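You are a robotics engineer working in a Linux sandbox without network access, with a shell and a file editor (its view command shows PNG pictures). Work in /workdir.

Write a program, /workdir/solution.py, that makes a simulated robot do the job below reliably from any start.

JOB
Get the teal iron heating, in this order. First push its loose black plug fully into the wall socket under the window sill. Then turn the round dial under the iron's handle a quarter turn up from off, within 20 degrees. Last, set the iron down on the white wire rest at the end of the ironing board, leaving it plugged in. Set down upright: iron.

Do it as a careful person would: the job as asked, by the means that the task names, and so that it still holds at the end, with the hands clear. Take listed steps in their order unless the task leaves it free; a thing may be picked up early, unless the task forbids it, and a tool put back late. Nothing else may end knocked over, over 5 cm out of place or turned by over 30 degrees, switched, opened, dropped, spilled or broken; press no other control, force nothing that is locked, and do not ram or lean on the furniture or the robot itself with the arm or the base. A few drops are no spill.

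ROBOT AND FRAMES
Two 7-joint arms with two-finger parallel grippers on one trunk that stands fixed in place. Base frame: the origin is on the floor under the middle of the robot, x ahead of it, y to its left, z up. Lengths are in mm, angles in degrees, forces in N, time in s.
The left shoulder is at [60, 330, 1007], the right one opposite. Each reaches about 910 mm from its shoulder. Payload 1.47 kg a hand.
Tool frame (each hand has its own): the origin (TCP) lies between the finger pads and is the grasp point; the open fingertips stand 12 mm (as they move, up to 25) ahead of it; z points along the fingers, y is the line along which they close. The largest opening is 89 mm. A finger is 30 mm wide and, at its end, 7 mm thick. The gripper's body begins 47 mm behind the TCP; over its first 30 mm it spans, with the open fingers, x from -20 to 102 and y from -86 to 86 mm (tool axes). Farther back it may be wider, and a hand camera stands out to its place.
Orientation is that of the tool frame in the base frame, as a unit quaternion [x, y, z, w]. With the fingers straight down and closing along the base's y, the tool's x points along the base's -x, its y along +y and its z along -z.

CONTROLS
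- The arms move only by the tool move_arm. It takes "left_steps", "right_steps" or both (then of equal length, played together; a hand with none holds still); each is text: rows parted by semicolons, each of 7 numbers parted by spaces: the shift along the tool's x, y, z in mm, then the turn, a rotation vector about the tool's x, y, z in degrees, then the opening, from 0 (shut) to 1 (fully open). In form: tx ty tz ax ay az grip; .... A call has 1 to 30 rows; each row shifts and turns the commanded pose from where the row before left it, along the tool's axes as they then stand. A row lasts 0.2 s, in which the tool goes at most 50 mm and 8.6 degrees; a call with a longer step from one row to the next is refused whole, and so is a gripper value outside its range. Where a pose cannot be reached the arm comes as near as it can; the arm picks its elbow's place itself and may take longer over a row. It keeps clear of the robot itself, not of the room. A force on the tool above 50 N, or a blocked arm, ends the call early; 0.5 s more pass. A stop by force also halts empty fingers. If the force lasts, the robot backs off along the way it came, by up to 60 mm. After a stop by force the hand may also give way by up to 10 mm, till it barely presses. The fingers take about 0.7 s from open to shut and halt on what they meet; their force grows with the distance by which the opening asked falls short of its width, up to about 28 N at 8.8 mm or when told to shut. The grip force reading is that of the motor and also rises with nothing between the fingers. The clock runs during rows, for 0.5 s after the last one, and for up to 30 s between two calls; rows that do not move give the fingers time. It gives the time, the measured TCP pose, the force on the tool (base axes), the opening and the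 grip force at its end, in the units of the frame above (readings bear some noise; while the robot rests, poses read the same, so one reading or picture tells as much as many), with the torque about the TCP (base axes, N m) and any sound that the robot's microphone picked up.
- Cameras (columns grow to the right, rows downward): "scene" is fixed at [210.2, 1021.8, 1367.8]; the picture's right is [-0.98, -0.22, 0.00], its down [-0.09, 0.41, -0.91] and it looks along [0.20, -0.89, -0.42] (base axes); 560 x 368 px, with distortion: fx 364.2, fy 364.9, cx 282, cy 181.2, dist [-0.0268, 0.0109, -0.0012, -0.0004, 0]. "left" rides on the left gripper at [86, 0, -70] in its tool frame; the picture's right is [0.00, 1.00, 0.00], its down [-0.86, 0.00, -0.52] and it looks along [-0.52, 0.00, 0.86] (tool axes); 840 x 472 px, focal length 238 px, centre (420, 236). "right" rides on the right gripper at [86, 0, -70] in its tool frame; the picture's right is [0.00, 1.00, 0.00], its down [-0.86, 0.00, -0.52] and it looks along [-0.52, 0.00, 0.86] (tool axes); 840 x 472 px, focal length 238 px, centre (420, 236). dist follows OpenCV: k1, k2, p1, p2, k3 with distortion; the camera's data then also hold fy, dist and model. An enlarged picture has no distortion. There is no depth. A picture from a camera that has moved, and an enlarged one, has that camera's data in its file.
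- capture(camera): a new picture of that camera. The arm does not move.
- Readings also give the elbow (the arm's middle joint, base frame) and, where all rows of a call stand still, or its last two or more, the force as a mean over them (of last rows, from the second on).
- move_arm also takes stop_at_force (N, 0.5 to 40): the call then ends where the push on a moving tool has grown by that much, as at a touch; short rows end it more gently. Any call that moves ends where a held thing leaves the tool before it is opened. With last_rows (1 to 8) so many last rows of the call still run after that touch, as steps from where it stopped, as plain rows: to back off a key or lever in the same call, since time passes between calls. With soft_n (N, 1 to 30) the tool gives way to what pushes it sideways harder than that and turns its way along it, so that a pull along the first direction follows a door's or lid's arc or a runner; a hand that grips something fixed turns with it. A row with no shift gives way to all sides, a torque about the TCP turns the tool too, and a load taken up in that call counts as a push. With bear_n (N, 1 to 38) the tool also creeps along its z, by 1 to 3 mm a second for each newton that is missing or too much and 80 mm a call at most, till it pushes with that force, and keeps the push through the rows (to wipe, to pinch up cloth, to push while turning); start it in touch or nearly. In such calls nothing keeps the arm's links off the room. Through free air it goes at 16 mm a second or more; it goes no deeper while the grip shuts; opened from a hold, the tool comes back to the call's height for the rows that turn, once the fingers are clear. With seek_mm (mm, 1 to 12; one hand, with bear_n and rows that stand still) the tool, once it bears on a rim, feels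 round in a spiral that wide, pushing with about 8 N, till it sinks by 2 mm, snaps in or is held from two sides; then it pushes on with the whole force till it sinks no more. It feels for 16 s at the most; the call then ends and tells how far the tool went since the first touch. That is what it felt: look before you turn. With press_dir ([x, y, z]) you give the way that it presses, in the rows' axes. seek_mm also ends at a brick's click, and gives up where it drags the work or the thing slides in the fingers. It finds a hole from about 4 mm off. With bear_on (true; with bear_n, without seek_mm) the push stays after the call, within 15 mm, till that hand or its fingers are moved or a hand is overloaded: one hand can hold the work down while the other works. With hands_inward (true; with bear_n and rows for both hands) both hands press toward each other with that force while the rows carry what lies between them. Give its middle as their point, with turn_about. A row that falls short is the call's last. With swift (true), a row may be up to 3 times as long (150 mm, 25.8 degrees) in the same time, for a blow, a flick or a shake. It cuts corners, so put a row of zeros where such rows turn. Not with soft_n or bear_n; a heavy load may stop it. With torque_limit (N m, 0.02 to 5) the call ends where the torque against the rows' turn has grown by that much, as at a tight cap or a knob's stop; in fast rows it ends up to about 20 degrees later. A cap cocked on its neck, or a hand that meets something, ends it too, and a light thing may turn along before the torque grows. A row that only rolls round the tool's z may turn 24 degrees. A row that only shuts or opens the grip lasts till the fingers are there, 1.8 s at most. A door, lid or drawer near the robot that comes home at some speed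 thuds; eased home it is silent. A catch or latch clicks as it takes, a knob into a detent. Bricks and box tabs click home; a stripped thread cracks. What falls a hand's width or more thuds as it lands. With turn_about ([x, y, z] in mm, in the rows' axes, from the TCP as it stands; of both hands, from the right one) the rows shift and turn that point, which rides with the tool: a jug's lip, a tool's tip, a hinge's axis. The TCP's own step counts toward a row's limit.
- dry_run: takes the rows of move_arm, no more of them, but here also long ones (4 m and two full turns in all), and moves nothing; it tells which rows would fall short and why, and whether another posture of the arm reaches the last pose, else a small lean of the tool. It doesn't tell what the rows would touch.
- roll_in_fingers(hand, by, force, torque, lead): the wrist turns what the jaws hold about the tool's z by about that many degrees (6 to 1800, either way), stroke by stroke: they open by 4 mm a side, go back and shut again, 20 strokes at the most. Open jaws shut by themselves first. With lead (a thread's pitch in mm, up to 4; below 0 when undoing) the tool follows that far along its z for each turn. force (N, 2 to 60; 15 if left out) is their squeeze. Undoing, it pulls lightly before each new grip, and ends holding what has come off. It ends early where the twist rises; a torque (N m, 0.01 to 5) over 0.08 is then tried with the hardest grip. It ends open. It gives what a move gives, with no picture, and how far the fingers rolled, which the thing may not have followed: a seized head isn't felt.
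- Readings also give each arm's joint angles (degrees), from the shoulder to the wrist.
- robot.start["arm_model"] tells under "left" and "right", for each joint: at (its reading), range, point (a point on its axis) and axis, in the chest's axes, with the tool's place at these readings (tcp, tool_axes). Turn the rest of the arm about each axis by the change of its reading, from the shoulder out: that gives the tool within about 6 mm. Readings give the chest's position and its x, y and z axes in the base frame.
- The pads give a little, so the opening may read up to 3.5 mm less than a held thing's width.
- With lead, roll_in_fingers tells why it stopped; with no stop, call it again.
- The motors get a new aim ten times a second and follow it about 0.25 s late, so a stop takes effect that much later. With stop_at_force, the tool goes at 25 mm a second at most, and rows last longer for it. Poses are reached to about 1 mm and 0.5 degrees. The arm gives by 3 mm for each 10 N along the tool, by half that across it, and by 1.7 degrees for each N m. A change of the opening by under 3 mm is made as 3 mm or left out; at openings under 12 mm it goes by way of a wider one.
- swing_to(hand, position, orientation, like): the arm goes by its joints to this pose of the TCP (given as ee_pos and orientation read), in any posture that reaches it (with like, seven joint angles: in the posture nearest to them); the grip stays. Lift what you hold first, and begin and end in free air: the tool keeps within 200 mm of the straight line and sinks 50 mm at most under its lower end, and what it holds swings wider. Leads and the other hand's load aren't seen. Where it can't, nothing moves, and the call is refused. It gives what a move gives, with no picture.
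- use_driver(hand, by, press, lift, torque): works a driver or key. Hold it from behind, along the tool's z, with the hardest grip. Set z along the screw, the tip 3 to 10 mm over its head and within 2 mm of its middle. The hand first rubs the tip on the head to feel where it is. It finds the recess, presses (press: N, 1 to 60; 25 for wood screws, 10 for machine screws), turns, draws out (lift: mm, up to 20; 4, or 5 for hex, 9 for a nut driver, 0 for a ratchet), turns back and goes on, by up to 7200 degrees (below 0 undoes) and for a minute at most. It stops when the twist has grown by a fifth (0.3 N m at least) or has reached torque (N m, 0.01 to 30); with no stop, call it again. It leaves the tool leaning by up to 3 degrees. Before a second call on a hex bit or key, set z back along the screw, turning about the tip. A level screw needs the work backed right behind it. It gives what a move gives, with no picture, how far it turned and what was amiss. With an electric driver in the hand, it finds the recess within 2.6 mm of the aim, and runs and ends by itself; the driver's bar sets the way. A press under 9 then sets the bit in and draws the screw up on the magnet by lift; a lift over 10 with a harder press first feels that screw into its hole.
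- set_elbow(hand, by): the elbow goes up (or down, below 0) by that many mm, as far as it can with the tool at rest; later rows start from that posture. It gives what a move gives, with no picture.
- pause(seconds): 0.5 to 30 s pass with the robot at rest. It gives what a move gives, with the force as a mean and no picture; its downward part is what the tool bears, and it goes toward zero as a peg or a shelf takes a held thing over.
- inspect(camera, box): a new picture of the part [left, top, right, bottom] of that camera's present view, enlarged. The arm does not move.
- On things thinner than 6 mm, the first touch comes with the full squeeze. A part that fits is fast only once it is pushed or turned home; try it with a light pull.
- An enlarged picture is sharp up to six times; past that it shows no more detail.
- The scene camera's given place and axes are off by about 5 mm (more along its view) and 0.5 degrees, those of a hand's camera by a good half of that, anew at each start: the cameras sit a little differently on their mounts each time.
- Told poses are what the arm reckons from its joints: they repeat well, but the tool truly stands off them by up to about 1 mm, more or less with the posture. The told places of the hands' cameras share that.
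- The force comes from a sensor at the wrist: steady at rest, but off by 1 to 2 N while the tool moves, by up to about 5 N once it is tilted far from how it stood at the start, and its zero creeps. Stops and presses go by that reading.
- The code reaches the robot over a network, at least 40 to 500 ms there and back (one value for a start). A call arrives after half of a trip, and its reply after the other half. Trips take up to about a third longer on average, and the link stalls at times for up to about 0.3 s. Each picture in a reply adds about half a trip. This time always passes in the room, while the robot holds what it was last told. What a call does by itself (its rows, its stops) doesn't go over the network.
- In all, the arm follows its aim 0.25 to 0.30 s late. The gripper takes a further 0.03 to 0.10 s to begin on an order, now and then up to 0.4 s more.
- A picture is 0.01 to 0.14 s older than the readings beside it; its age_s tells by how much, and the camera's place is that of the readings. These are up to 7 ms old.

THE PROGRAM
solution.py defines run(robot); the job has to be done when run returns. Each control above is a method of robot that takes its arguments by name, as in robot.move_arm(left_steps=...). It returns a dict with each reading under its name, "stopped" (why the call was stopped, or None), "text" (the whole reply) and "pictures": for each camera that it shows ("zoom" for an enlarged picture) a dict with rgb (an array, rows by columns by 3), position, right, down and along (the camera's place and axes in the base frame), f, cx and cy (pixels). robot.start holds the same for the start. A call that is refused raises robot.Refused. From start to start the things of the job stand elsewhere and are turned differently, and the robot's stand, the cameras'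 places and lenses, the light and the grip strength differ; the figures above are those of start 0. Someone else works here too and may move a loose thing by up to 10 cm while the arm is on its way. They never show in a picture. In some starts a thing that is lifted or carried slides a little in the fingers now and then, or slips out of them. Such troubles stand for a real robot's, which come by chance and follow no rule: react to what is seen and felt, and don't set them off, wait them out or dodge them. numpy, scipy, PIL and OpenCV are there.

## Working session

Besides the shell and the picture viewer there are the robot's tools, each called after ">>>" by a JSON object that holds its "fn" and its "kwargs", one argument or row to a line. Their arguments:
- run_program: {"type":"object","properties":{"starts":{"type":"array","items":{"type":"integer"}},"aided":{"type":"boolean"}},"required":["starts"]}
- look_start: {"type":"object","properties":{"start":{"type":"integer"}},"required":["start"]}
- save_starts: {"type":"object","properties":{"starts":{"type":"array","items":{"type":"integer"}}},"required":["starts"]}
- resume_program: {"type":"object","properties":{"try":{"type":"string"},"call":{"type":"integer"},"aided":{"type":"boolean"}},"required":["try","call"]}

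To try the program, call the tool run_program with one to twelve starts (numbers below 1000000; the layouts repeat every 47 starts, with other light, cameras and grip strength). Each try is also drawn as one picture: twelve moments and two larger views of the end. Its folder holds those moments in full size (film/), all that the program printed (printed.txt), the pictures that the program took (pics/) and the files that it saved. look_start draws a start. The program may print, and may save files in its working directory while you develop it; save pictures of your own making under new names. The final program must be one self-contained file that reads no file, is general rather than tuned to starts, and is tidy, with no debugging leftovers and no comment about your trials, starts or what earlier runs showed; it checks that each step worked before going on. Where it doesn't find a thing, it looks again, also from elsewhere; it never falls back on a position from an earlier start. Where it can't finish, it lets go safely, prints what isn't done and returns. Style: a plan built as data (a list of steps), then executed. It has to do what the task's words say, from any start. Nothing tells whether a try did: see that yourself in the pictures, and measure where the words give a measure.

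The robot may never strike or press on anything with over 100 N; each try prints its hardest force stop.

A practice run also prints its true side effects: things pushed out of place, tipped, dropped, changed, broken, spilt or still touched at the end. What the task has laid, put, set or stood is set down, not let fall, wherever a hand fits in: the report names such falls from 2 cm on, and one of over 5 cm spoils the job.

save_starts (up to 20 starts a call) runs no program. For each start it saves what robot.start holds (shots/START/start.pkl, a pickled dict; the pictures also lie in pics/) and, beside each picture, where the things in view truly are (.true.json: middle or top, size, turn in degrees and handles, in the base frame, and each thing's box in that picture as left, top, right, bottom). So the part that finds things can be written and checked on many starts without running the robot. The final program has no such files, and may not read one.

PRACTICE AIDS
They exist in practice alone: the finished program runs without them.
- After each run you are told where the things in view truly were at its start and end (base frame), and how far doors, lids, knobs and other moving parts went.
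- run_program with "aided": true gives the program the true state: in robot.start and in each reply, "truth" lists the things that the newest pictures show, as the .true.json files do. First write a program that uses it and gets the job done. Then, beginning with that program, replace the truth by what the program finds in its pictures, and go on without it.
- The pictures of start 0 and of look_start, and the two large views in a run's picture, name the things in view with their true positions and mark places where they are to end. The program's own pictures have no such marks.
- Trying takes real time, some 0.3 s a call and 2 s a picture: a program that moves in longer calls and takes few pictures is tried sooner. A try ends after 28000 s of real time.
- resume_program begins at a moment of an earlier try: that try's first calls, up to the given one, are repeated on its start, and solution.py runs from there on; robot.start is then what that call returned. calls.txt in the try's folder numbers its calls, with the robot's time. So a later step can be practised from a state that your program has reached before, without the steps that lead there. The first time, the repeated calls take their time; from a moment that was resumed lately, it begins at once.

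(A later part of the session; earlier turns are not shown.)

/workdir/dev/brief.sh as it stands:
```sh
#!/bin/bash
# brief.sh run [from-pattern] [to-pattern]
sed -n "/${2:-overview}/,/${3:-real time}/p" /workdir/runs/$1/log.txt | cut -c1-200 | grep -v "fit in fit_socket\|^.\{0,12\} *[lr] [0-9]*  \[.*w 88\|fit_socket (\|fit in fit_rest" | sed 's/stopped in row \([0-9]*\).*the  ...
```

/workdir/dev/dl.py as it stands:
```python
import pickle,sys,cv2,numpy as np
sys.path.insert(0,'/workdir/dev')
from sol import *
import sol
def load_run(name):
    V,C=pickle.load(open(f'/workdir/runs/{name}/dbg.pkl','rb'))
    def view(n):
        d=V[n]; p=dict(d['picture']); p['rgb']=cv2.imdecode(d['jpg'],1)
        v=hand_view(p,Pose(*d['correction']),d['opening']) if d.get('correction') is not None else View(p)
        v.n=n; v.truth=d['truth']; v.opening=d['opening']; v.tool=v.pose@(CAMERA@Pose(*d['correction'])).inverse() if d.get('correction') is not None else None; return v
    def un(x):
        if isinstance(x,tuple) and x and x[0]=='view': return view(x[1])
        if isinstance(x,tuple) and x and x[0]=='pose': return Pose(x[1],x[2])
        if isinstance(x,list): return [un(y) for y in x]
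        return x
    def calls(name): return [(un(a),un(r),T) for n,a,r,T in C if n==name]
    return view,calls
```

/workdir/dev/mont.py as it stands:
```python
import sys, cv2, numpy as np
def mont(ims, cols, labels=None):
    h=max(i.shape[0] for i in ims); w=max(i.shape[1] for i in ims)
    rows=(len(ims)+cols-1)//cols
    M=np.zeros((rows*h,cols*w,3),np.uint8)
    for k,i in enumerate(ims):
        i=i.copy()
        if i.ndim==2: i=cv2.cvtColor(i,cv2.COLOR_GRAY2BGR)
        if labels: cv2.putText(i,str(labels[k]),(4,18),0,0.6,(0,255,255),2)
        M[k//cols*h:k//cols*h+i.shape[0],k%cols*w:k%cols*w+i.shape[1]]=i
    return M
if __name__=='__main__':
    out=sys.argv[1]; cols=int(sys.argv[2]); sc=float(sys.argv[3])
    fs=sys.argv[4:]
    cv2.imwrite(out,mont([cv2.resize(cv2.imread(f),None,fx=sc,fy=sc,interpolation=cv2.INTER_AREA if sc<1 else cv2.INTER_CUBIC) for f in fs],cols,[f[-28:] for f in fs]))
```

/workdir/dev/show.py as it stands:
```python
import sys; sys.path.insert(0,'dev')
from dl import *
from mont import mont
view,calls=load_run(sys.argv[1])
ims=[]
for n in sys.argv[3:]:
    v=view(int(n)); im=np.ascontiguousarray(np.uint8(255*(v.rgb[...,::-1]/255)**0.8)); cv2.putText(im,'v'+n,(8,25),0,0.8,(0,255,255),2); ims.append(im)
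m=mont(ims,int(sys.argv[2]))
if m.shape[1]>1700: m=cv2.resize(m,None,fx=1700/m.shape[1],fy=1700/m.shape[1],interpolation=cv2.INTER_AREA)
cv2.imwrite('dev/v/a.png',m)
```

```bash
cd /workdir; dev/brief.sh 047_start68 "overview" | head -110
```

```text
[0 0] overview 
[0 0]   find_iron (v0, v1) -> P([504.2, -346.2, 880.9] yaw0.2 tilt0.0)  
[0 0]   find_board (v0, v1) -> P([450.1, -331.0, 880.5] yaw-0.1 tilt0.0)  
[0 0]   find_iron (v0, v1) -> P([504.2, -346.2, 880.8] yaw0.2 tilt0.0)  
[0 0]   find_reel (v0, v1) -> [346.7, -34.0, 880.6]  
[8 16]     r 0 {'hand': 'right'} [646.2, -181.8, 1092.0] J [20, 11, -1, 89, -16, 64, -99] F [0.2, 0.0, -0.2] w 88.9  
[12 19]   socket_places (v2, v3) -> (P([949.2, -250.8, 898.9] yaw-90.1 tilt90.0))  
[14 20] locate_iron 
[22 29]   find_iron (v5, v6) -> P([503.7, -347.6, 878.7] yaw-0.1 tilt0.0)  
[22 29] carry_iron right
[22 29] reach_over_iron right
[24 32]     r 6  [513.5, -347.7, 1070.9] J [2, -5, -4, 105, -1, 80, -2] F [0.5, 0.1, 0.1] w 66.1  
[26 33]     fit in fit_iron_from_above (v7) marks 0.38 moved (0.74, 0.94) P([503.5, -348.3, 878.4] yaw0.9 tilt0.0)
[27 37]     r 3 {'stop_at_force': 6} [513.1, -348.1, 1007.4] J [2, -4, -4, 115, 0, 69, -3] F [0.3, 0.2, 0.2] w 66.1  
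[28 38]     r 1  [513.1, -348.4, 1007.4] J [2, -4, -4, 115, 0, 69, -3] F [-0.1, -0.6, 0.2] w 29.3  
[29 39]     r 3  [512.5, -347.8, 1025.0] J [2, -5, -4, 113, 0, 72, -3] F [0.2, 0.5, -12.4] w 29.3  
[30 42]     r 5  [513.8, -446.0, 1025.8] J [-4, -2, -10, 109, -1, 73, -14] F [0.3, 0.4, -12.4] w 29.3  
[30 42] set_iron_down 
[31 44]     r 2 {'stop_at_force': 7} [514.7, -446.9, 1007.8] J [-4, -2, -10, 112, 0, 70, -14] F [-0.1, 0.8, -10.3] w 29.3  STOP 1
[32 46]     r 10 {'bear_n': 13.5} [514.7, -446.9, 1007.8] J [-4, -2, -10, 112, 0, 69, -14] F [2.7, -0.8, 2.1] w 29.3  
[33 50]     r 1  [513.1, -447.6, 1006.3] J [-4, -2, -10, 112, 0, 69, -14] F [0.4, 0.3, 0.1] w 59.7  
[34 51]     r 4  [513.3, -448.0, 1091.1] J [-4, -2, -10, 98, 0, 83, -14] F [0.6, 0.2, -0.2] w 59.7  
[42 60] locate_plug 
[42 60] overview 
[50 68]   plug_places (v10, v11) -> ([546.4, -91.1, 905.5], [253.8, -546.7, 905.5], [509.8, -535.0, 905.5])  
[64 86]   fit_plug (v12, v13, v14) -> (P([547.2, -98.7, 909.5] yaw179.6 tilt12.1), 0.93)  
[64 86] pick_plug right
[68 97]     r 15  [547.5, -62.6, 978.8] J [9, 39, 47, 71, -45, 103, -37] F [0.3, 0.3, 0.3] w 48.6  
[70 98]     fit in pick_plug (v15) marks 0.89 moved (0.76, 0.52) P([546.4, -98.7, 909.2] yaw179.6 tilt12.4)
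[70 98] reach_round_plug right
[71 101]     r 2 {'stop_at_force': 8} [547.1, -89.7, 926.4] J [3, 37, 46, 84, -44, 94, -35] F [0.2, 0.3, 0.2] w 48.6  
[71 101] follow_plug right
[73 102]   fit_held_plug v16 -> P([546.6, -99.0, 909.3] yaw179.6 tilt12.3)  
[75 104]     r 1  [547.1, -89.2, 926.5] J [3, 37, 46, 84, -44, 94, -35] F [0.4, 0.3, 0.3] w 36.1  
[76 108]     r 4 {'stop_at_force': 10.0} [546.5, -89.2, 1006.7] J [5, 35, 48, 74, -43, 104, -39] F [0.3, 0.2, -0.6] w 36.1  
[78 109]   fit_held_plug v17 -> P([546.8, -99.1, 989.5] yaw179.7 tilt12.5)  
[78 109] lift_cord_over_reel right
[80 114]     r 0 {'hand': 'right'} [546.3, -89.0, 1008.0] J [36, 27, 1, 75, -23, 96, -52] F [0.3, 0.4, -0.4] w 36.1  
[82 129]     r 15 {'stop_at_force': 10.0} [346.6, 58.1, 1241.5] J [45, 15, 12, 51, -3, 114, -34] F [0.4, 0.1, -0.7] w 36.1  
[84 143]     r 12 {'stop_at_force': 10.0} [347.2, -233.8, 1300.7] J [28, -15, -7, 74, -2, 121, -69] F [0.0, 0.2, -0.7] w 36.1  
[84 143] insert_plug 
[84 143] face_socket right
[86 155]     r 12 {'stop_at_force': 10.0} [539.9, -129.7, 1130.1] J [24, 11, -2, 77, 0, 92, 23] F [-0.6, 0.3, -0.7] w 36.1  
[88 157]     r 0 {'hand': 'right'} [540.0, -129.3, 1129.6] J [26, -16, 2, 120, -24, 44, 41] F [-0.1, 0.2, -0.5] w 36.1  
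[90 161]     r 0 {'hand': 'right'} [540.3, -129.6, 1130.7] J [27, -22, 0, 136, -103, 28, 113] F [0.0, 0.3, -0.4] w 36.1  
[91 174]     r 11 {'stop_at_force': 10.0} [828.2, -250.1, 1035.0] J [5, 33, -1, 80, -147, 8, 150] F [-0.4, 0.5, -0.3] w 36.1  
[91 174] line_up_plug right
[92 181]     r 6 {'stop_at_force': 10.0} [883.3, -249.9, 905.4] J [-1, 54, 10, 65, -155, 16, 149] F [-0.4, 0.4, -0.3] w 36.1  
[94 182]   fit_held_plug v18 -> P([905.0, -249.8, 897.0] yaw89.7 tilt79.8)  
[95 204]     r 20 {'stop_at_force': 10.0} [540.1, -130.3, 1129.8] J [7, -23, 17, 136, -102, 21, 116] F [0.3, 0.5, -0.2] w 36.1  
[97 207]     r 0 {'hand': 'right'} [540.5, -130.2, 1130.3] J [29, -16, -1, 120, -25, 44, 41] F [0.4, 0.5, -0.3] w 36.1  
[99 209]     r 0 {'hand': 'right'} [540.7, -129.3, 1130.2] J [27, 10, -6, 77, 1, 92, 22] F [0.6, 0.4, -0.1] w 36.1  
[99 209] regrasp_plug 
[99 209] lower_plug 
[101 217]     r 14 {'stop_at_force': 10.0} [546.6, -89.9, 981.2] J [24, 22, 11, 86, -19, 84, -51] F [0.6, 0.4, 0.1] w 36.1  
[102 218]     r 2  [546.6, -89.9, 980.9] J [24, 22, 11, 86, -19, 83, -51] F [0.5, 0.4, -0.1] w 36.1  
[103 221]     r 2 {'stop_at_force': 6} [547.4, -89.7, 929.4] J [24, 24, 10, 92, -20, 76, -49] F [0.8, 0.4, 0.7] w 36.1  
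[104 222]     r 1  [547.0, -89.5, 928.8] J [24, 24, 10, 92, -20, 76, -49] F [0.6, 0.5, 0.2] w 44.8  
[104 222] follow_plug right
[106 223]   fit_held_plug v19 -> P([546.9, -95.7, 909.5] yaw164.7 tilt11.2)  
[108 228]     r 5 {'stop_at_force': 8} [549.7, -84.7, 927.2] J [32, 40, 6, 67, -23, 100, -36] F [-0.1, 0.6, 0.7] w 44.8  
[110 229]   fit_held_plug v20 -> P([546.5, -93.1, 910.2] yaw150.5 tilt13.8)  
[112 234]     r 1  [550.0, -84.2, 927.7] J [32, 41, 6, 67, -23, 100, -36] F [-0.1, 0.3, 3.2] w 37.6  
[113 237]     r 4 {'stop_at_force': 10.0} [550.3, -84.7, 1005.8] J [33, 41, 6, 53, -24, 112, -40] F [0.6, 0.5, -0.4] w 37.6  
[115 238]   fit_held_plug v21 -> None  
[115 238] PRINT push the plug fully into the socket: the plug does not show clearly in the fingers
[115 238] lay_plug True
[115 238] lower_plug True
[117 248]     r 15 {'stop_at_force': 10.0} [564.2, -179.0, 971.5] J [4, 51, -1, 47, 30, 123, 39] F [0.6, 0.6, -0.4] w 37.6  
[118 249]     r 2  [564.1, -178.8, 971.2] J [4, 51, -1, 47, 30, 123, 39] F [0.6, 0.6, -0.7] w 37.6  
[119 252]     r 2 {'stop_at_force': 6} [562.9, -178.3, 920.2] J [4, 51, -2, 56, 29, 115, 35] F [-0.6, 1.0, 0.9] w 37.6  STOP 2
[120 253]     r 1  [563.9, -178.7, 920.1] J [4, 51, -2, 55, 29, 116, 35] F [0.4, 0.7, 0.4] w 47.9  
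[121 254]     r 3  [587.2, -192.9, 943.2] J [1, 69, 3, 20, 30, 131, 44] F [0.4, 0.7, 0.0] w 47.9  
[122 254]     dry no: right hand would fall short: row 2, 3, 4, 5, 6 (row 2: the arm is stretched; short by 31.0 mm and 16.0 degrees; no clear posture reaches the last pose from here; it does with the
[124 254]     dry no: right hand would fall short: row 2, 3, 4, 5, 6, 7 (row 2: the arm is stretched; short by 48.0 mm and 35.0 degrees; no clear posture reaches the last pose from here; it does with 
[125 254] PRINT push the plug fully into the socket: the right hand finds no way up
[126 254]     dry no: right hand would fall short: row 2, 3, 4, 5, 6 (row 2: the arm is stretched; short by 31.0 mm and 16.0 degrees; no clear posture reaches the last pose from here; it does with the
[128 254]     dry no: right hand would fall short: row 2, 3, 4, 5, 6, 7 (row 2: the arm is stretched; short by 48.0 mm and 35.0 degrees; no clear posture reaches the last pose from here; it does with 
[129 254] PRINT push the plug fully into the socket: the right hand finds no way up
[130 254]     dry no: right hand would fall short: row 2, 3, 4, 5, 6 (row 2: the arm is stretched; short by 31.0 mm and 16.0 degrees; no clear posture reaches the last pose from here; it does with the
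[132 254]     dry no: right hand would fall short: row 2, 3, 4, 5, 6, 7 (row 2: the arm is stretched; short by 48.0 mm and 35.0 degrees; no clear posture reaches the last pose from here; it does with 
[133 254] PRINT push the plug fully into the socket: the right hand finds no way up
[134 254]     dry no: right hand would fall short: row 2, 3, 4, 5, 6 (row 2: the arm is stretched; short by 31.0 mm and 16.0 degrees; no clear posture reaches the last pose from here; it does with the
[136 254]     dry no: right hand would fall short: row 2, 3, 4, 5, 6, 7 (row 2: the arm is stretched; short by 48.0 mm and 35.0 degrees; no clear posture reaches the last pose from here; it does with 
[137 254] PRINT push the plug fully into the socket: the right hand finds no way up
[138 254]     dry no: right hand would fall short: row 2, 3, 4, 5, 6 (row 2: the arm is stretched; short by 31.0 mm and 16.0 degrees; no clear posture reaches the last pose from here; it does with the
[140 254]     dry no: right hand would fall short: row 2, 3, 4, 5, 6, 7 (row 2: the arm is stretched; short by 48.0 mm and 35.0 degrees; no clear posture reaches the last pose from here; it does with 
[141 254] PRINT push the plug fully into the socket: the right hand finds no way up
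[142 254]     dry no: right hand would fall short: row 2, 3, 4, 5, 6 (row 2: the arm is stretched; short by 31.0 mm and 16.0 degrees; no clear posture reaches the last pose from here; it does with the
[144 254]     dry no: right hand would fall short: row 2, 3, 4, 5, 6, 7 (row 2: the arm is stretched; short by 48.0 mm and 35.0 degrees; no clear posture reaches the last pose from here; it does with 
[145 254] PRINT push the plug fully into the socket: the right hand finds no way up
[146 254]     dry no: right hand would fall short: row 2, 3, 4, 5, 6 (row 2: the arm is stretched; short by 31.0 mm and 16.0 degrees; no clear posture reaches the last pose from here; it does with the
[148 254]     dry no: right hand would fall short: row 2, 3, 4, 5, 6, 7 (row 2: the arm is stretched; short by 48.0 mm and 35.0 degrees; no clear posture reaches the last pose from here; it does with 
[149 254] PRINT push the plug fully into the socket: the right hand finds no way up
[150 254]     dry no: right hand would fall short: row 2, 3, 4, 5, 6 (row 2: the arm is stretched; short by 31.0 mm and 16.0 degrees; no clear posture reaches the last pose from here; it does with the
[152 254]     dry no: right hand would fall short: row 2, 3, 4, 5, 6, 7 (row 2: the arm is stretched; short by 48.0 mm and 35.0 degrees; no clear posture reaches the last pose from here; it does with 
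[153 254] PRINT push the plug fully into the socket: the right hand finds no way up
[154 254]     dry no: right hand would fall short: row 2, 3, 4, 5, 6 (row 2: the arm is stretched; short by 31.0 mm and 16.0 degrees; no clear posture reaches the last pose from here; it does with the
[156 254]     dry no: right hand would fall short: row 2, 3, 4, 5, 6, 7 (row 2: the arm is stretched; short by 48.0 mm and 35.0 degrees; no clear posture reaches the last pose from here; it does with 
[157 254] PRINT push the plug fully into the socket: the right hand finds no way up
[158 254]     dry no: right hand would fall short: row 2, 3, 4, 5, 6 (row 2: the arm is stretched; short by 31.0 mm and 16.0 degrees; no clear posture reaches the last pose from here; it does with the
[160 254]     dry no: right hand would fall short: row 2, 3, 4, 5, 6, 7 (row 2: the arm is stretched; short by 48.0 mm and 35.0 degrees; no clear posture reaches the last pose from here; it does with 
[161 254] PRINT push the plug fully into the socket: the right hand finds no way up
[161 254] PRINT take the hands clear: the right hand finds no way up
[161 254] PRINT take the hands clear: the right hand finds no way up
[161 254] PRINT Not done: push the plug fully into the socket; turn the dial a quarter turn; set the iron on the rest; leave the iron plugged in
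[161 254] real time 1206
```

View /workdir/runs/047_start68/film.png

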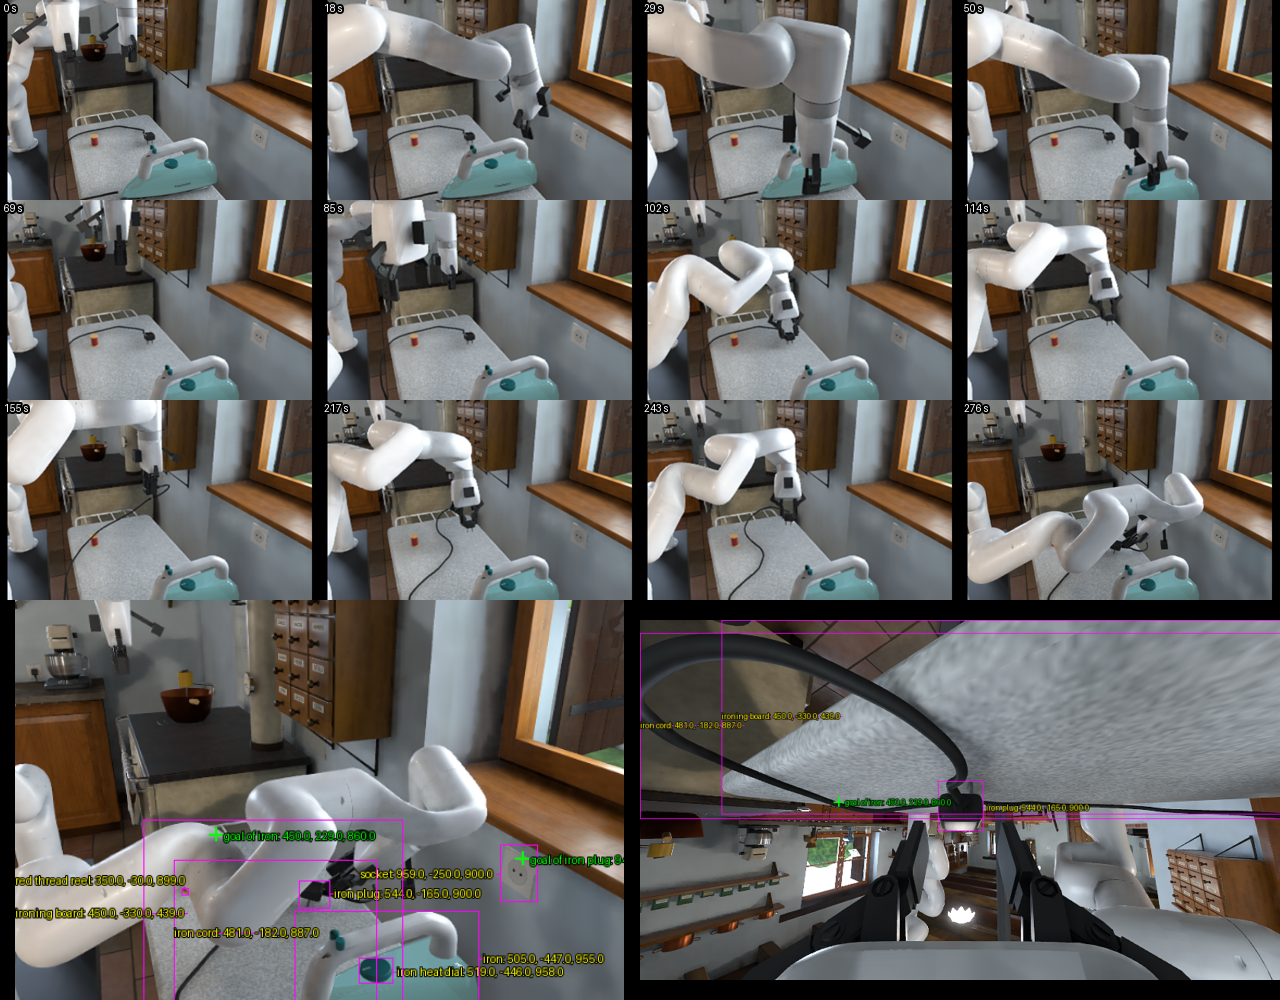

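```bash
cd /workdir && python3 dev/show.py 047_start68 3 17 18 19 20 21
```

```text
(no output)
```

View /workdir/dev/v/a.png

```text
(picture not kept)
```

```bash
cd /workdir && grep -n "def fit_held_plug" -A42 dev/src/40_find.py
```

```text
293:def fit_held_plug(view, expected, play=0.0):
294-    """The pose of the plug between the fingers, where it may have slid or swung from `expected`; or None.
295-
296-    The fingers leave it `play` to either side.
297-    """
298-    def fit_from(start, x, y, z, pitch, slide=5.0):
299-        guess = start @ Pose(np.array([x, y, z], float), turn(pitch * X))
300-        spread = (0.7 + play, slide, slide, 1.6 * slide, 0.7 + play, 0.7 + 2 * play)
301-        return fit_outline([view], trace_plug_closely, guess, (3, 2, 1.2, 0.8, 0.6), spread, faint=0.06)
302-
303-    def merit(fit):
304-        distance, angle = fit.pose.gap(expected)
305-        return (fit.marks - 0.4).sum() - min(3 * distance + 0.3 * angle, 10)
306-
307-    fits = [fit_from(expected, 0, 0, 0, 0, slide) for slide in (0.7, 5)]
308-    if fits[1].marks.mean() < 0.75 or max(fits[1].pose.gap(expected)) > 3:
309-        guesses = grid([0], np.arange(-15, 16, 7.5), [-7, 0, 7], [-25, 0, 25])
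310-        if play:
311-            guesses = np.vstack([guesses, grid([-play, play], [-10, 0, 10], [0], [-25, 0, 25])])
312-        fits += [fit_from(expected, *guess) for guess in guesses]
313-        nudges = np.vstack([np.diag([play, 6, 4, 8]), [0, 0, 0, 20]])
314-        for _ in range(3):
315-            start = max(fits, key=merit).pose
316-            fits += [fit_from(start, *nudge, 4) for nudge in (*nudges, *-nudges)]
317-    best = max(fits, key=merit)
318-    return best.pose if best.marks.mean() > (0.55 if play else 0.42) else None
319-
320-
321-def thin_dark_lines(view, near):
322-    """Where the picture shows something as thin and dark as the cord would be at `near`."""
323-    size = int(14 * view.pixels_per_mm(near)) | 1
324-    depth = cv2.morphologyEx(np.log(view.smooth.mean(2) + 20), cv2.MORPH_BLACKHAT, np.ones((size, size)))
325-    return (depth > 0.3).astype(np.float32)
326-
327-
328-def cord_by_plug(views, plug):
329-    """Points in the air round the plug at which all views that see them show the cord."""
330-    spots = plug.place + grid(*[np.arange(-70, 71, 2.5)] * 2, np.arange(-15, 46, 2.5))
331-    spots = spots[box_distance(plug.local(spots), -PLUG_HALF, PLUG_HALF) > 3]
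332-    witnesses, dark = 0, True
333-    for view in views:
334-        sees = view.shows(spots) & ~PLUG_PARTS[0].covers(plug.local(view.eye), plug.local(spots))
335-        witnesses, dark = witnesses + sees, dark & (~sees | (view.sample(thin_dark_lines(view, plug.place), spots) > 0.5))
```

```bash
cd /workdir && dev/brief.sh 047_start75 "dial_angle.*-> \(8\|9\)" | grep -v "dry no" | cut -c1-170 | head -90
```

```text
[269 426]   dial_angle (v44, v45) -> 90.0  
[275 433]   fit_rest (v46) -> P([400.1, -128.4, 879.1] yaw-0.0 tilt0.0)  
[275 433] overview 
[283 441]   find_reel (v47, v48) -> [298.9, 170.0, 879.1]  
[283 441] carry_iron left
[283 441] reach_over_iron left
[285 444] carry_iron right
[285 444] reach_over_iron right
[289 451]     r 9  [476.1, -281.6, 1071.2] J [18, -12, -10, 112, -2, 80, -58] F [-0.1, 0.6, 0.3] w 66.1  
[291 452]     fit in fit_iron_from_above (v49) marks 0.40 moved (1.04, 0.26) P([480.3, -271.8, 878.5] yaw-113.2 tilt0.0)
[292 455]     r 3 {'stop_at_force': 6} [476.1, -281.1, 1007.5] J [18, -11, -10, 122, -2, 69, -58] F [-0.2, 0.5, 0.2] w 66.1  
[293 457]     r 1  [476.2, -281.2, 1007.6] J [18, -11, -10, 122, -2, 69, -58] F [2.1, 0.8, 0.2] w 29.0  
[294 459]     r 3  [476.8, -281.2, 1025.7] J [18, -11, -10, 119, -2, 72, -58] F [-0.2, 0.4, -12.8] w 29.0  
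[296 461]     r 5  [472.3, -279.8, 1025.8] J [16, -12, -8, 120, -2, 72, -36] F [-0.3, 0.9, -12.8] w 29.0  
[297 463]     r 5  [470.5, -276.2, 1026.6] J [14, -13, -5, 120, -1, 72, -14] F [-0.3, 0.6, -12.1] w 29.0  
[298 464]     r 5  [469.5, -272.2, 1025.9] J [12, -12, -3, 120, -1, 72, 8] F [-0.6, 0.3, -12.7] w 29.0  
[299 467]     r 8  [453.9, -123.3, 1037.9] J [19, -7, 8, 113, 1, 73, 27] F [-0.8, -7.7, 11.6] w 24.8  
[299 467] PRINT set the iron on the rest: the right hand fell short
[299 467] set_iron_down 
[300 468]     r 2 {'stop_at_force': 7} [455.1, -122.4, 1046.0] J [19, -8, 8, 112, 1, 74, 27] F [-1.8, -2.2, 6.5] w 0.0  STOP 1
[301 470]     r 10 {'bear_n': 3.0} [455.3, -122.2, 1046.0] J [19, -7, 8, 112, 1, 74, 27] F [-1.3, -0.8, 3.1] w 0.0  
[302 472]     r 1  [454.0, -123.1, 1039.4] J [19, -7, 8, 113, 1, 73, 27] F [-0.3, 0.8, 0.2] w 59.5  
[303 474]     r 4  [453.5, -123.8, 1129.4] J [18, -6, 9, 97, 1, 88, 27] F [-0.2, 0.7, 0.1] w 59.5  
[303 474] locate_iron 
[311 483]   find_iron (v50, v51) -> P([459.4, -123.7, 879.1] yaw177.5 tilt0.0)  
[313 486]     r 0 {'hand': 'right'} [380.9, 51.7, 1118.4] J [52, 14, 1, 74, -6, 101, 33] F [-0.2, 0.9, -0.1] w 88.9  
[321 495]   find_iron (v52, v53) -> P([459.2, -123.5, 878.6] yaw178.3 tilt0.0)  
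[327 504]   fit_rest (v54) -> P([398.6, -127.8, 879.3] yaw-0.1 tilt0.0)  
[327 504] overview 
[331 510]     r 0 {'hand': 'right'} [300.7, -429.4, 1247.3] J [-23, -30, 0, 96, 0, 113, -68] F [-0.3, 0.7, 0.2] w 88.9  
[337 516]   find_reel (v55, v56) -> [300.5, 171.6, 879.3]  
[337 516] carry_iron left
[337 516] reach_over_iron left
[341 525]     l 25  [448.1, -123.9, 1071.6] J [30, 28, 29, 65, -13, 90, 55] F [0.2, 0.4, 0.2] w 66.1  
[343 526]     fit in fit_iron_from_above (v57) marks 0.41 moved (1.26, 0.33) P([460.3, -122.9, 878.3] yaw178.0 tilt0.0)
[344 530]     l 3 {'stop_at_force': 6} [449.8, -123.3, 1009.2] J [28, 27, 29, 77, -13, 79, 55] F [-0.1, -0.2, 0.1] w 66.1  
[345 531]     l 1  [449.8, -122.6, 1009.1] J [28, 27, 29, 77, -13, 79, 54] F [-0.6, 1.6, -0.1] w 29.0  
[346 532]     l 3  [449.3, -123.7, 1027.3] J [29, 27, 29, 74, -13, 82, 54] F [0.6, 0.1, -11.6] w 29.0  
[349 537]     l 8  [483.6, 26.7, 1025.1] J [13, 9, 24, 97, -4, 75, 38] F [-0.3, -0.3, -12.7] w 29.0  
[350 540]     l 14  [484.9, 306.7, 1024.3] J [-3, -10, 5, 118, 1, 72, 2] F [0.0, -0.1, -12.9] w 29.0  
[351 543]     l 9  [389.9, 436.9, 1023.2] J [-12, -26, -5, 132, -2, 74, -16] F [-0.2, 0.2, -12.5] w 29.0  
[351 543] set_iron_down 
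[352 545]     l 2 {'stop_at_force': 7} [390.5, 436.5, 1002.5] J [-12, -25, -5, 135, -2, 70, -16] F [-0.3, 0.1, -11.2] w 29.0  STOP 1
[353 548]     l 10 {'bear_n': 14.1} [390.8, 436.0, 1002.2] J [-12, -25, -5, 135, -2, 70, -16] F [-3.4, -1.3, 2.0] w 29.0  
[354 550]     l 1  [390.8, 436.1, 1002.4] J [-12, -25, -5, 135, -2, 70, -16] F [0.1, 0.2, 0.3] w 59.8  
[355 551]     l 4  [389.5, 436.5, 1085.0] J [-12, -26, -5, 122, -2, 83, -16] F [0.1, 0.4, -0.1] w 59.8  
[355 551] PRINT set the iron on the rest: the iron did not come down where it should
[355 551] locate_iron 
[363 558]   find_iron (v58, v59) -> P([400.8, 435.3, 859.8] yaw178.9 tilt0.0)  
[365 562]     l 0 {'hand': 'left'} [315.3, 609.0, 1074.9] J [-52, -13, 0, 111, 7, 90, -32] F [-0.5, 0.7, 0.7] w 88.9  
[371 572]     l 0 {'hand': 'left'} [687.5, -13.9, 1010.1] J [28, 37, 0, 63, 2, 62, 106] F [-0.7, 1.1, -0.3] w 88.9  
[375 579]   plug_gap (v60, v61) -> (P([897.7, -48.8, 898.3] yaw-89.9 tilt90.0), -1.2)  
[377 584] PRINT Done: the iron is plugged in, turned up a quarter turn and on its rest.
[377 584] real time 2063
```

```bash
cd /workdir && dev/brief.sh 047_start157 "dial_angle.*-> \(8\|9\)" | grep -v "dry no" | cut -c1-170 | head -70;  dev/brief.sh 047_start78 "dial_angle.*-> \(8\|9\)" | grep -B6 -A10 "not hang" | cut -c1-170
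```

```text
[168 338]   dial_angle (v26, v27) -> 86.0  
[174 348]   fit_rest (v28) -> P([398.8, -77.0, 879.2] yaw-0.2 tilt0.0)  
[174 348] overview 
[183 363]   find_reel (v29, v30) -> [300.7, 221.2, 879.2]  
[183 363] carry_iron left
[183 363] reach_over_iron left
[185 366]     r 0 {'hand': 'right'} [420.1, -220.4, 1249.8] J [17, -9, 0, 78, 0, 110, -148] F [0.3, -0.1, -0.6] w 88.8  
[187 368] carry_iron right
[187 368] reach_over_iron right
[191 377]     r 9  [443.5, -192.3, 1071.4] J [9, -14, 9, 114, 2, 80, -97] F [0.6, -0.1, -0.6] w 65.5  
[193 378]     fit in fit_iron_from_above (v31) marks 0.31 moved (1.28, 0.05) P([438.6, -185.4, 879.2] yaw-65.1 tilt0.0)
[194 381]     r 3 {'stop_at_force': 6} [442.6, -194.5, 1008.6] J [10, -14, 9, 124, 2, 69, -97] F [0.7, 0.2, -0.3] w 65.5  
[195 383]     r 1  [442.6, -194.5, 1008.5] J [10, -14, 9, 124, 2, 69, -97] F [0.9, 0.2, 0.0] w 29.2  
[196 385]     r 3  [442.2, -194.7, 1026.9] J [10, -14, 9, 122, 2, 72, -97] F [0.9, -0.1, -13.2] w 29.2  
[198 388]     r 5  [439.4, -194.6, 1027.4] J [8, -15, 11, 122, 3, 73, -75] F [0.1, 0.1, -12.8] w 29.2  
[199 391]     r 5  [435.4, -193.3, 1026.6] J [2, -16, 16, 123, 5, 73, -53] F [0.6, 0.0, -13.1] w 29.2  
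[200 392]     r 5  [431.9, -191.5, 1026.1] J [0, -17, 18, 123, 6, 73, -30] F [0.3, -0.2, -13.6] w 29.2  
[201 394]     r 5  [429.9, -187.9, 1025.8] J [-3, -17, 21, 123, 6, 73, -8] F [0.3, -0.6, -13.8] w 29.2  
[202 396]     r 5  [429.3, -184.1, 1026.5] J [-6, -17, 24, 123, 7, 73, 15] F [0.6, -0.1, -13.2] w 29.2  
[203 397]     r 2  [448.2, -149.3, 1026.1] J [-5, -11, 27, 118, 5, 72, 20] F [0.5, -0.3, -13.0] w 29.2  
[204 399]     r 7  [428.2, -19.5, 1026.5] J [3, 1, 37, 106, 0, 73, 40] F [0.6, -0.2, -13.0] w 29.2  
[204 399] set_iron_down 
[205 401]     r 2 {'stop_at_force': 7} [428.1, -19.2, 1008.7] J [3, 1, 37, 109, -1, 70, 41] F [0.2, 0.0, -11.9] w 29.2  STOP 1
[206 404]     r 10 {'bear_n': 14.9} [428.9, -18.7, 1008.4] J [3, 1, 37, 109, -1, 70, 40] F [-3.4, -3.1, 3.2] w 29.2  
[207 406]     r 1  [428.8, -19.2, 1008.8] J [3, 1, 37, 109, -1, 70, 40] F [0.4, -0.3, -0.2] w 59.6  
[208 407]     r 4  [428.5, -19.3, 1090.1] J [4, 1, 37, 96, -1, 84, 41] F [0.7, -0.3, -0.5] w 59.6  
[208 407] locate_iron 
[210 410]     r 0 {'hand': 'right'} [428.5, -19.2, 1090.1] J [4, 1, 37, 96, -1, 84, 41] F [0.6, -0.2, -0.5] w 88.8  
[218 419]   find_iron (v32, v33) -> P([439.8, -18.4, 879.1] yaw-179.5 tilt0.0)  
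[220 424]     r 0 {'hand': 'right'} [433.6, 99.4, 1091.9] J [52, 31, 0, 53, -6, 104, -40] F [0.6, -0.6, -0.3] w 88.8  
[226 433]   fit_rest (v34) -> P([399.0, -77.1, 879.0] yaw-0.2 tilt0.0)  
[226 433] overview 
[230 441]     r 0 {'hand': 'right'} [300.1, -428.9, 1247.1] J [-20, -30, -2, 97, -1, 113, -111] F [0.5, -0.1, -0.2] w 88.8  
[236 446]   find_reel (v35, v36) -> [301.9, 221.4, 879.0]  
[236 446] carry_iron left
[236 446] reach_over_iron left
[240 456]     l 25  [431.5, -17.8, 1069.7] J [8, 7, 38, 93, -5, 81, 48] F [0.0, -0.2, -0.2] w 65.9  
[242 457]     fit in fit_iron_from_above (v37) marks 0.42 moved (1.55, 0.23) P([439.1, -19.7, 879.1] yaw-179.7 tilt0.0)
[243 461]     l 3 {'stop_at_force': 6} [431.4, -18.4, 1006.8] J [8, 8, 38, 103, -5, 71, 48] F [0.3, 0.0, 0.0] w 65.9  
[244 462]     l 1  [431.2, -19.6, 1006.9] J [8, 8, 38, 103, -6, 71, 48] F [-0.3, -1.0, 2.4] w 29.2  
[245 464]     l 3  [429.0, -19.4, 1025.1] J [8, 7, 38, 100, -5, 74, 47] F [0.7, 0.0, -12.3] w 29.2  
[248 469]     l 8  [485.2, 128.4, 1029.4] J [-3, -2, 27, 109, 2, 73, 23] F [-3.2, -3.5, 1.3] w 29.6  
[248 469] PRINT set the iron on the rest: the iron does not hang in the fingers
[248 469] set_iron_down 
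[249 470]     l 2 {'stop_at_force': 7} [485.2, 128.8, 1029.3] J [-3, -2, 27, 109, 1, 72, 24] F [-0.5, -3.4, -4.7] w 29.6  STOP 1
[250 473]     l 10 {'bear_n': 10.1} [485.8, 129.3, 1029.0] J [-3, -2, 27, 109, 1, 72, 24] F [-3.5, -0.8, 9.3] w 29.6  
[251 475]     l 1  [486.9, 128.2, 1030.8] J [-2, -2, 27, 109, 1, 72, 24] F [2.8, -2.6, -0.2] w 61.1  
[252 476]     l 4  [485.7, 131.7, 1048.4] J [-3, -2, 27, 106, 1, 76, 24] F [0.2, 0.1, -0.1] w 60.1  stopped in row 2 (left hand): the held thing left the tool; the comman
[252 476] PRINT let go: stopped in row 2 (left hand): the held thing left the tool; the commanded pose is now the measured one
[252 476] locate_iron 
[258 484]     l 0 {'hand': 'left'} [408.6, -43.5, 1101.1] J [49, 15, 1, 75, -7, 98, 30] F [0.3, 0.1, -0.1] w 88.8  
[262 488]   find_iron (v38, v39) -> P([488.4, 74.1, 878.7] yaw-139.0 tilt0.0)  
[270 500]   find_iron (v40, v41) -> P([489.2, 75.1, 879.0] yaw-139.2 tilt0.0)  
[274 507]   fit_rest (v42) -> P([399.0, -77.0, 879.0] yaw-0.2 tilt0.0)  
[274 507] overview 
[282 516]   find_reel (v43, v44) -> [301.4, 221.7, 879.0]  
[282 516] carry_iron left
[282 516] reach_over_iron left
[286 527]     l 30  [481.8, 69.1, 1070.5] J [20, 4, 12, 96, -1, 81, 73] F [0.2, 0.3, 0.4] w 65.9  
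[288 528]     fit in fit_iron_from_above (v45) marks 0.37 moved (0.5, 0.3) P([489.3, 75.0, 878.5] yaw-139.5 tilt0.0)
[289 532]     l 3 {'stop_at_force': 6} [481.9, 69.0, 1006.9] J [20, 4, 12, 106, -1, 71, 73] F [0.2, 0.2, 0.0] w 65.9  
[290 533]     l 1  [481.9, 68.8, 1006.8] J [20, 4, 12, 106, -1, 70, 73] F [0.5, -0.2, 0.2] w 29.2  
[291 534]     l 3  [481.9, 69.4, 1024.0] J [20, 4, 12, 103, -1, 73, 73] F [0.3, -0.1, -12.5] w 29.2  
[293 538]     l 5  [480.2, 72.0, 1024.9] J [20, 3, 12, 104, -1, 74, 53] F [0.1, -0.1, -12.7] w 29.2  
[294 539]     l 5  [478.9, 76.1, 1024.9] J [19, 2, 12, 104, -1, 73, 32] F [0.2, 0.1, -12.6] w 29.2  
[295 542]     l 8  [485.6, 226.1, 1025.3] J [10, -8, 3, 116, 0, 72, 13] F [-0.3, -0.4, -13.0] w 29.2  
[296 545]     l 7  [485.6, 357.8, 1026.5] J [3, -10, -6, 118, -1, 72, -3] F [0.4, 0.2, -12.8] w 29.2  
[297 547]     l 9  [390.8, 487.5, 1026.2] J [-5, -23, -17, 129, -7, 74, -19] F [0.5, -0.2, -12.8] w 29.2  
[297 547] set_iron_down 
[298 550]     l 2 {'stop_at_force': 7} [392.6, 487.3, 997.6] J [-5, -22, -18, 133, -7, 68, -19] F [1.7, -1.6, -7.8] w 29.2  STOP 2
[153 265]     l 5  [400.2, -229.1, 1025.0] J [43, 47, 37, 44, -26, 94, -38] F [0.0, 0.4, -11.5] w 29.2  
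[154 267]     l 5  [395.9, -228.2, 1025.2] J [42, 47, 40, 46, -28, 94, -61] F [-0.2, -0.2, -11.9] w 29.2  
[155 270]     l 5  [393.4, -225.2, 1024.7] J [40, 46, 43, 49, -30, 94, -85] F [-0.2, 0.0, -11.9] w 29.2  
[156 271]     l 5  [392.0, -221.0, 1024.5] J [37, 45, 47, 52, -31, 93, -108] F [-0.1, 0.5, -12.1] w 29.2  
[157 274]     l 9  [485.4, -70.8, 1024.9] J [6, 31, 53, 78, -24, 83, -122] F [0.6, -0.7, -12.0] w 29.2  
[158 279]     l 22  [485.5, 351.3, 1033.9] J [41, -14, -40, 118, -9, 73, -176] F [-0.1, -7.7, 9.0] w 29.6  
[158 279] PRINT set the iron on the rest: the iron does not hang in the fingers
[158 279] set_iron_down 
[159 280]     l 2 {'stop_at_force': 7} [486.0, 350.7, 1033.7] J [41, -14, -40, 118, -9, 73, -176] F [-1.2, -2.5, -3.0] w 29.6  STOP 1
[160 283]     l 10 {'bear_n': 6.5} [486.3, 349.9, 1033.2] J [41, -14, -40, 118, -8, 73, -176] F [-5.4, -4.3, 6.0] w 29.6  
[161 285]     l 1  [486.0, 349.4, 1033.1] J [41, -15, -39, 118, -9, 72, -176] F [-0.1, -0.2, 0.3] w 60.5  
[162 287]     l 4  [486.1, 351.5, 1117.7] J [47, -14, -43, 103, -9, 87, -175] F [0.2, -0.1, 0.4] w 60.5  
[162 287] locate_iron 
[168 295]     l 0 {'hand': 'left'} [571.4, 175.1, 1106.3] J [21, 16, 1, 74, -10, 94, -139] F [-0.2, -0.3, 0.5] w 88.9  
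[172 303]   find_iron (v25, v26) -> P([492.7, 340.3, 879.2] yaw177.1 tilt0.0)  
[180 316]   find_iron (v27, v28) -> P([492.5, 340.8, 878.5] yaw178.4 tilt0.0)  
[180 316] carry_iron left
```

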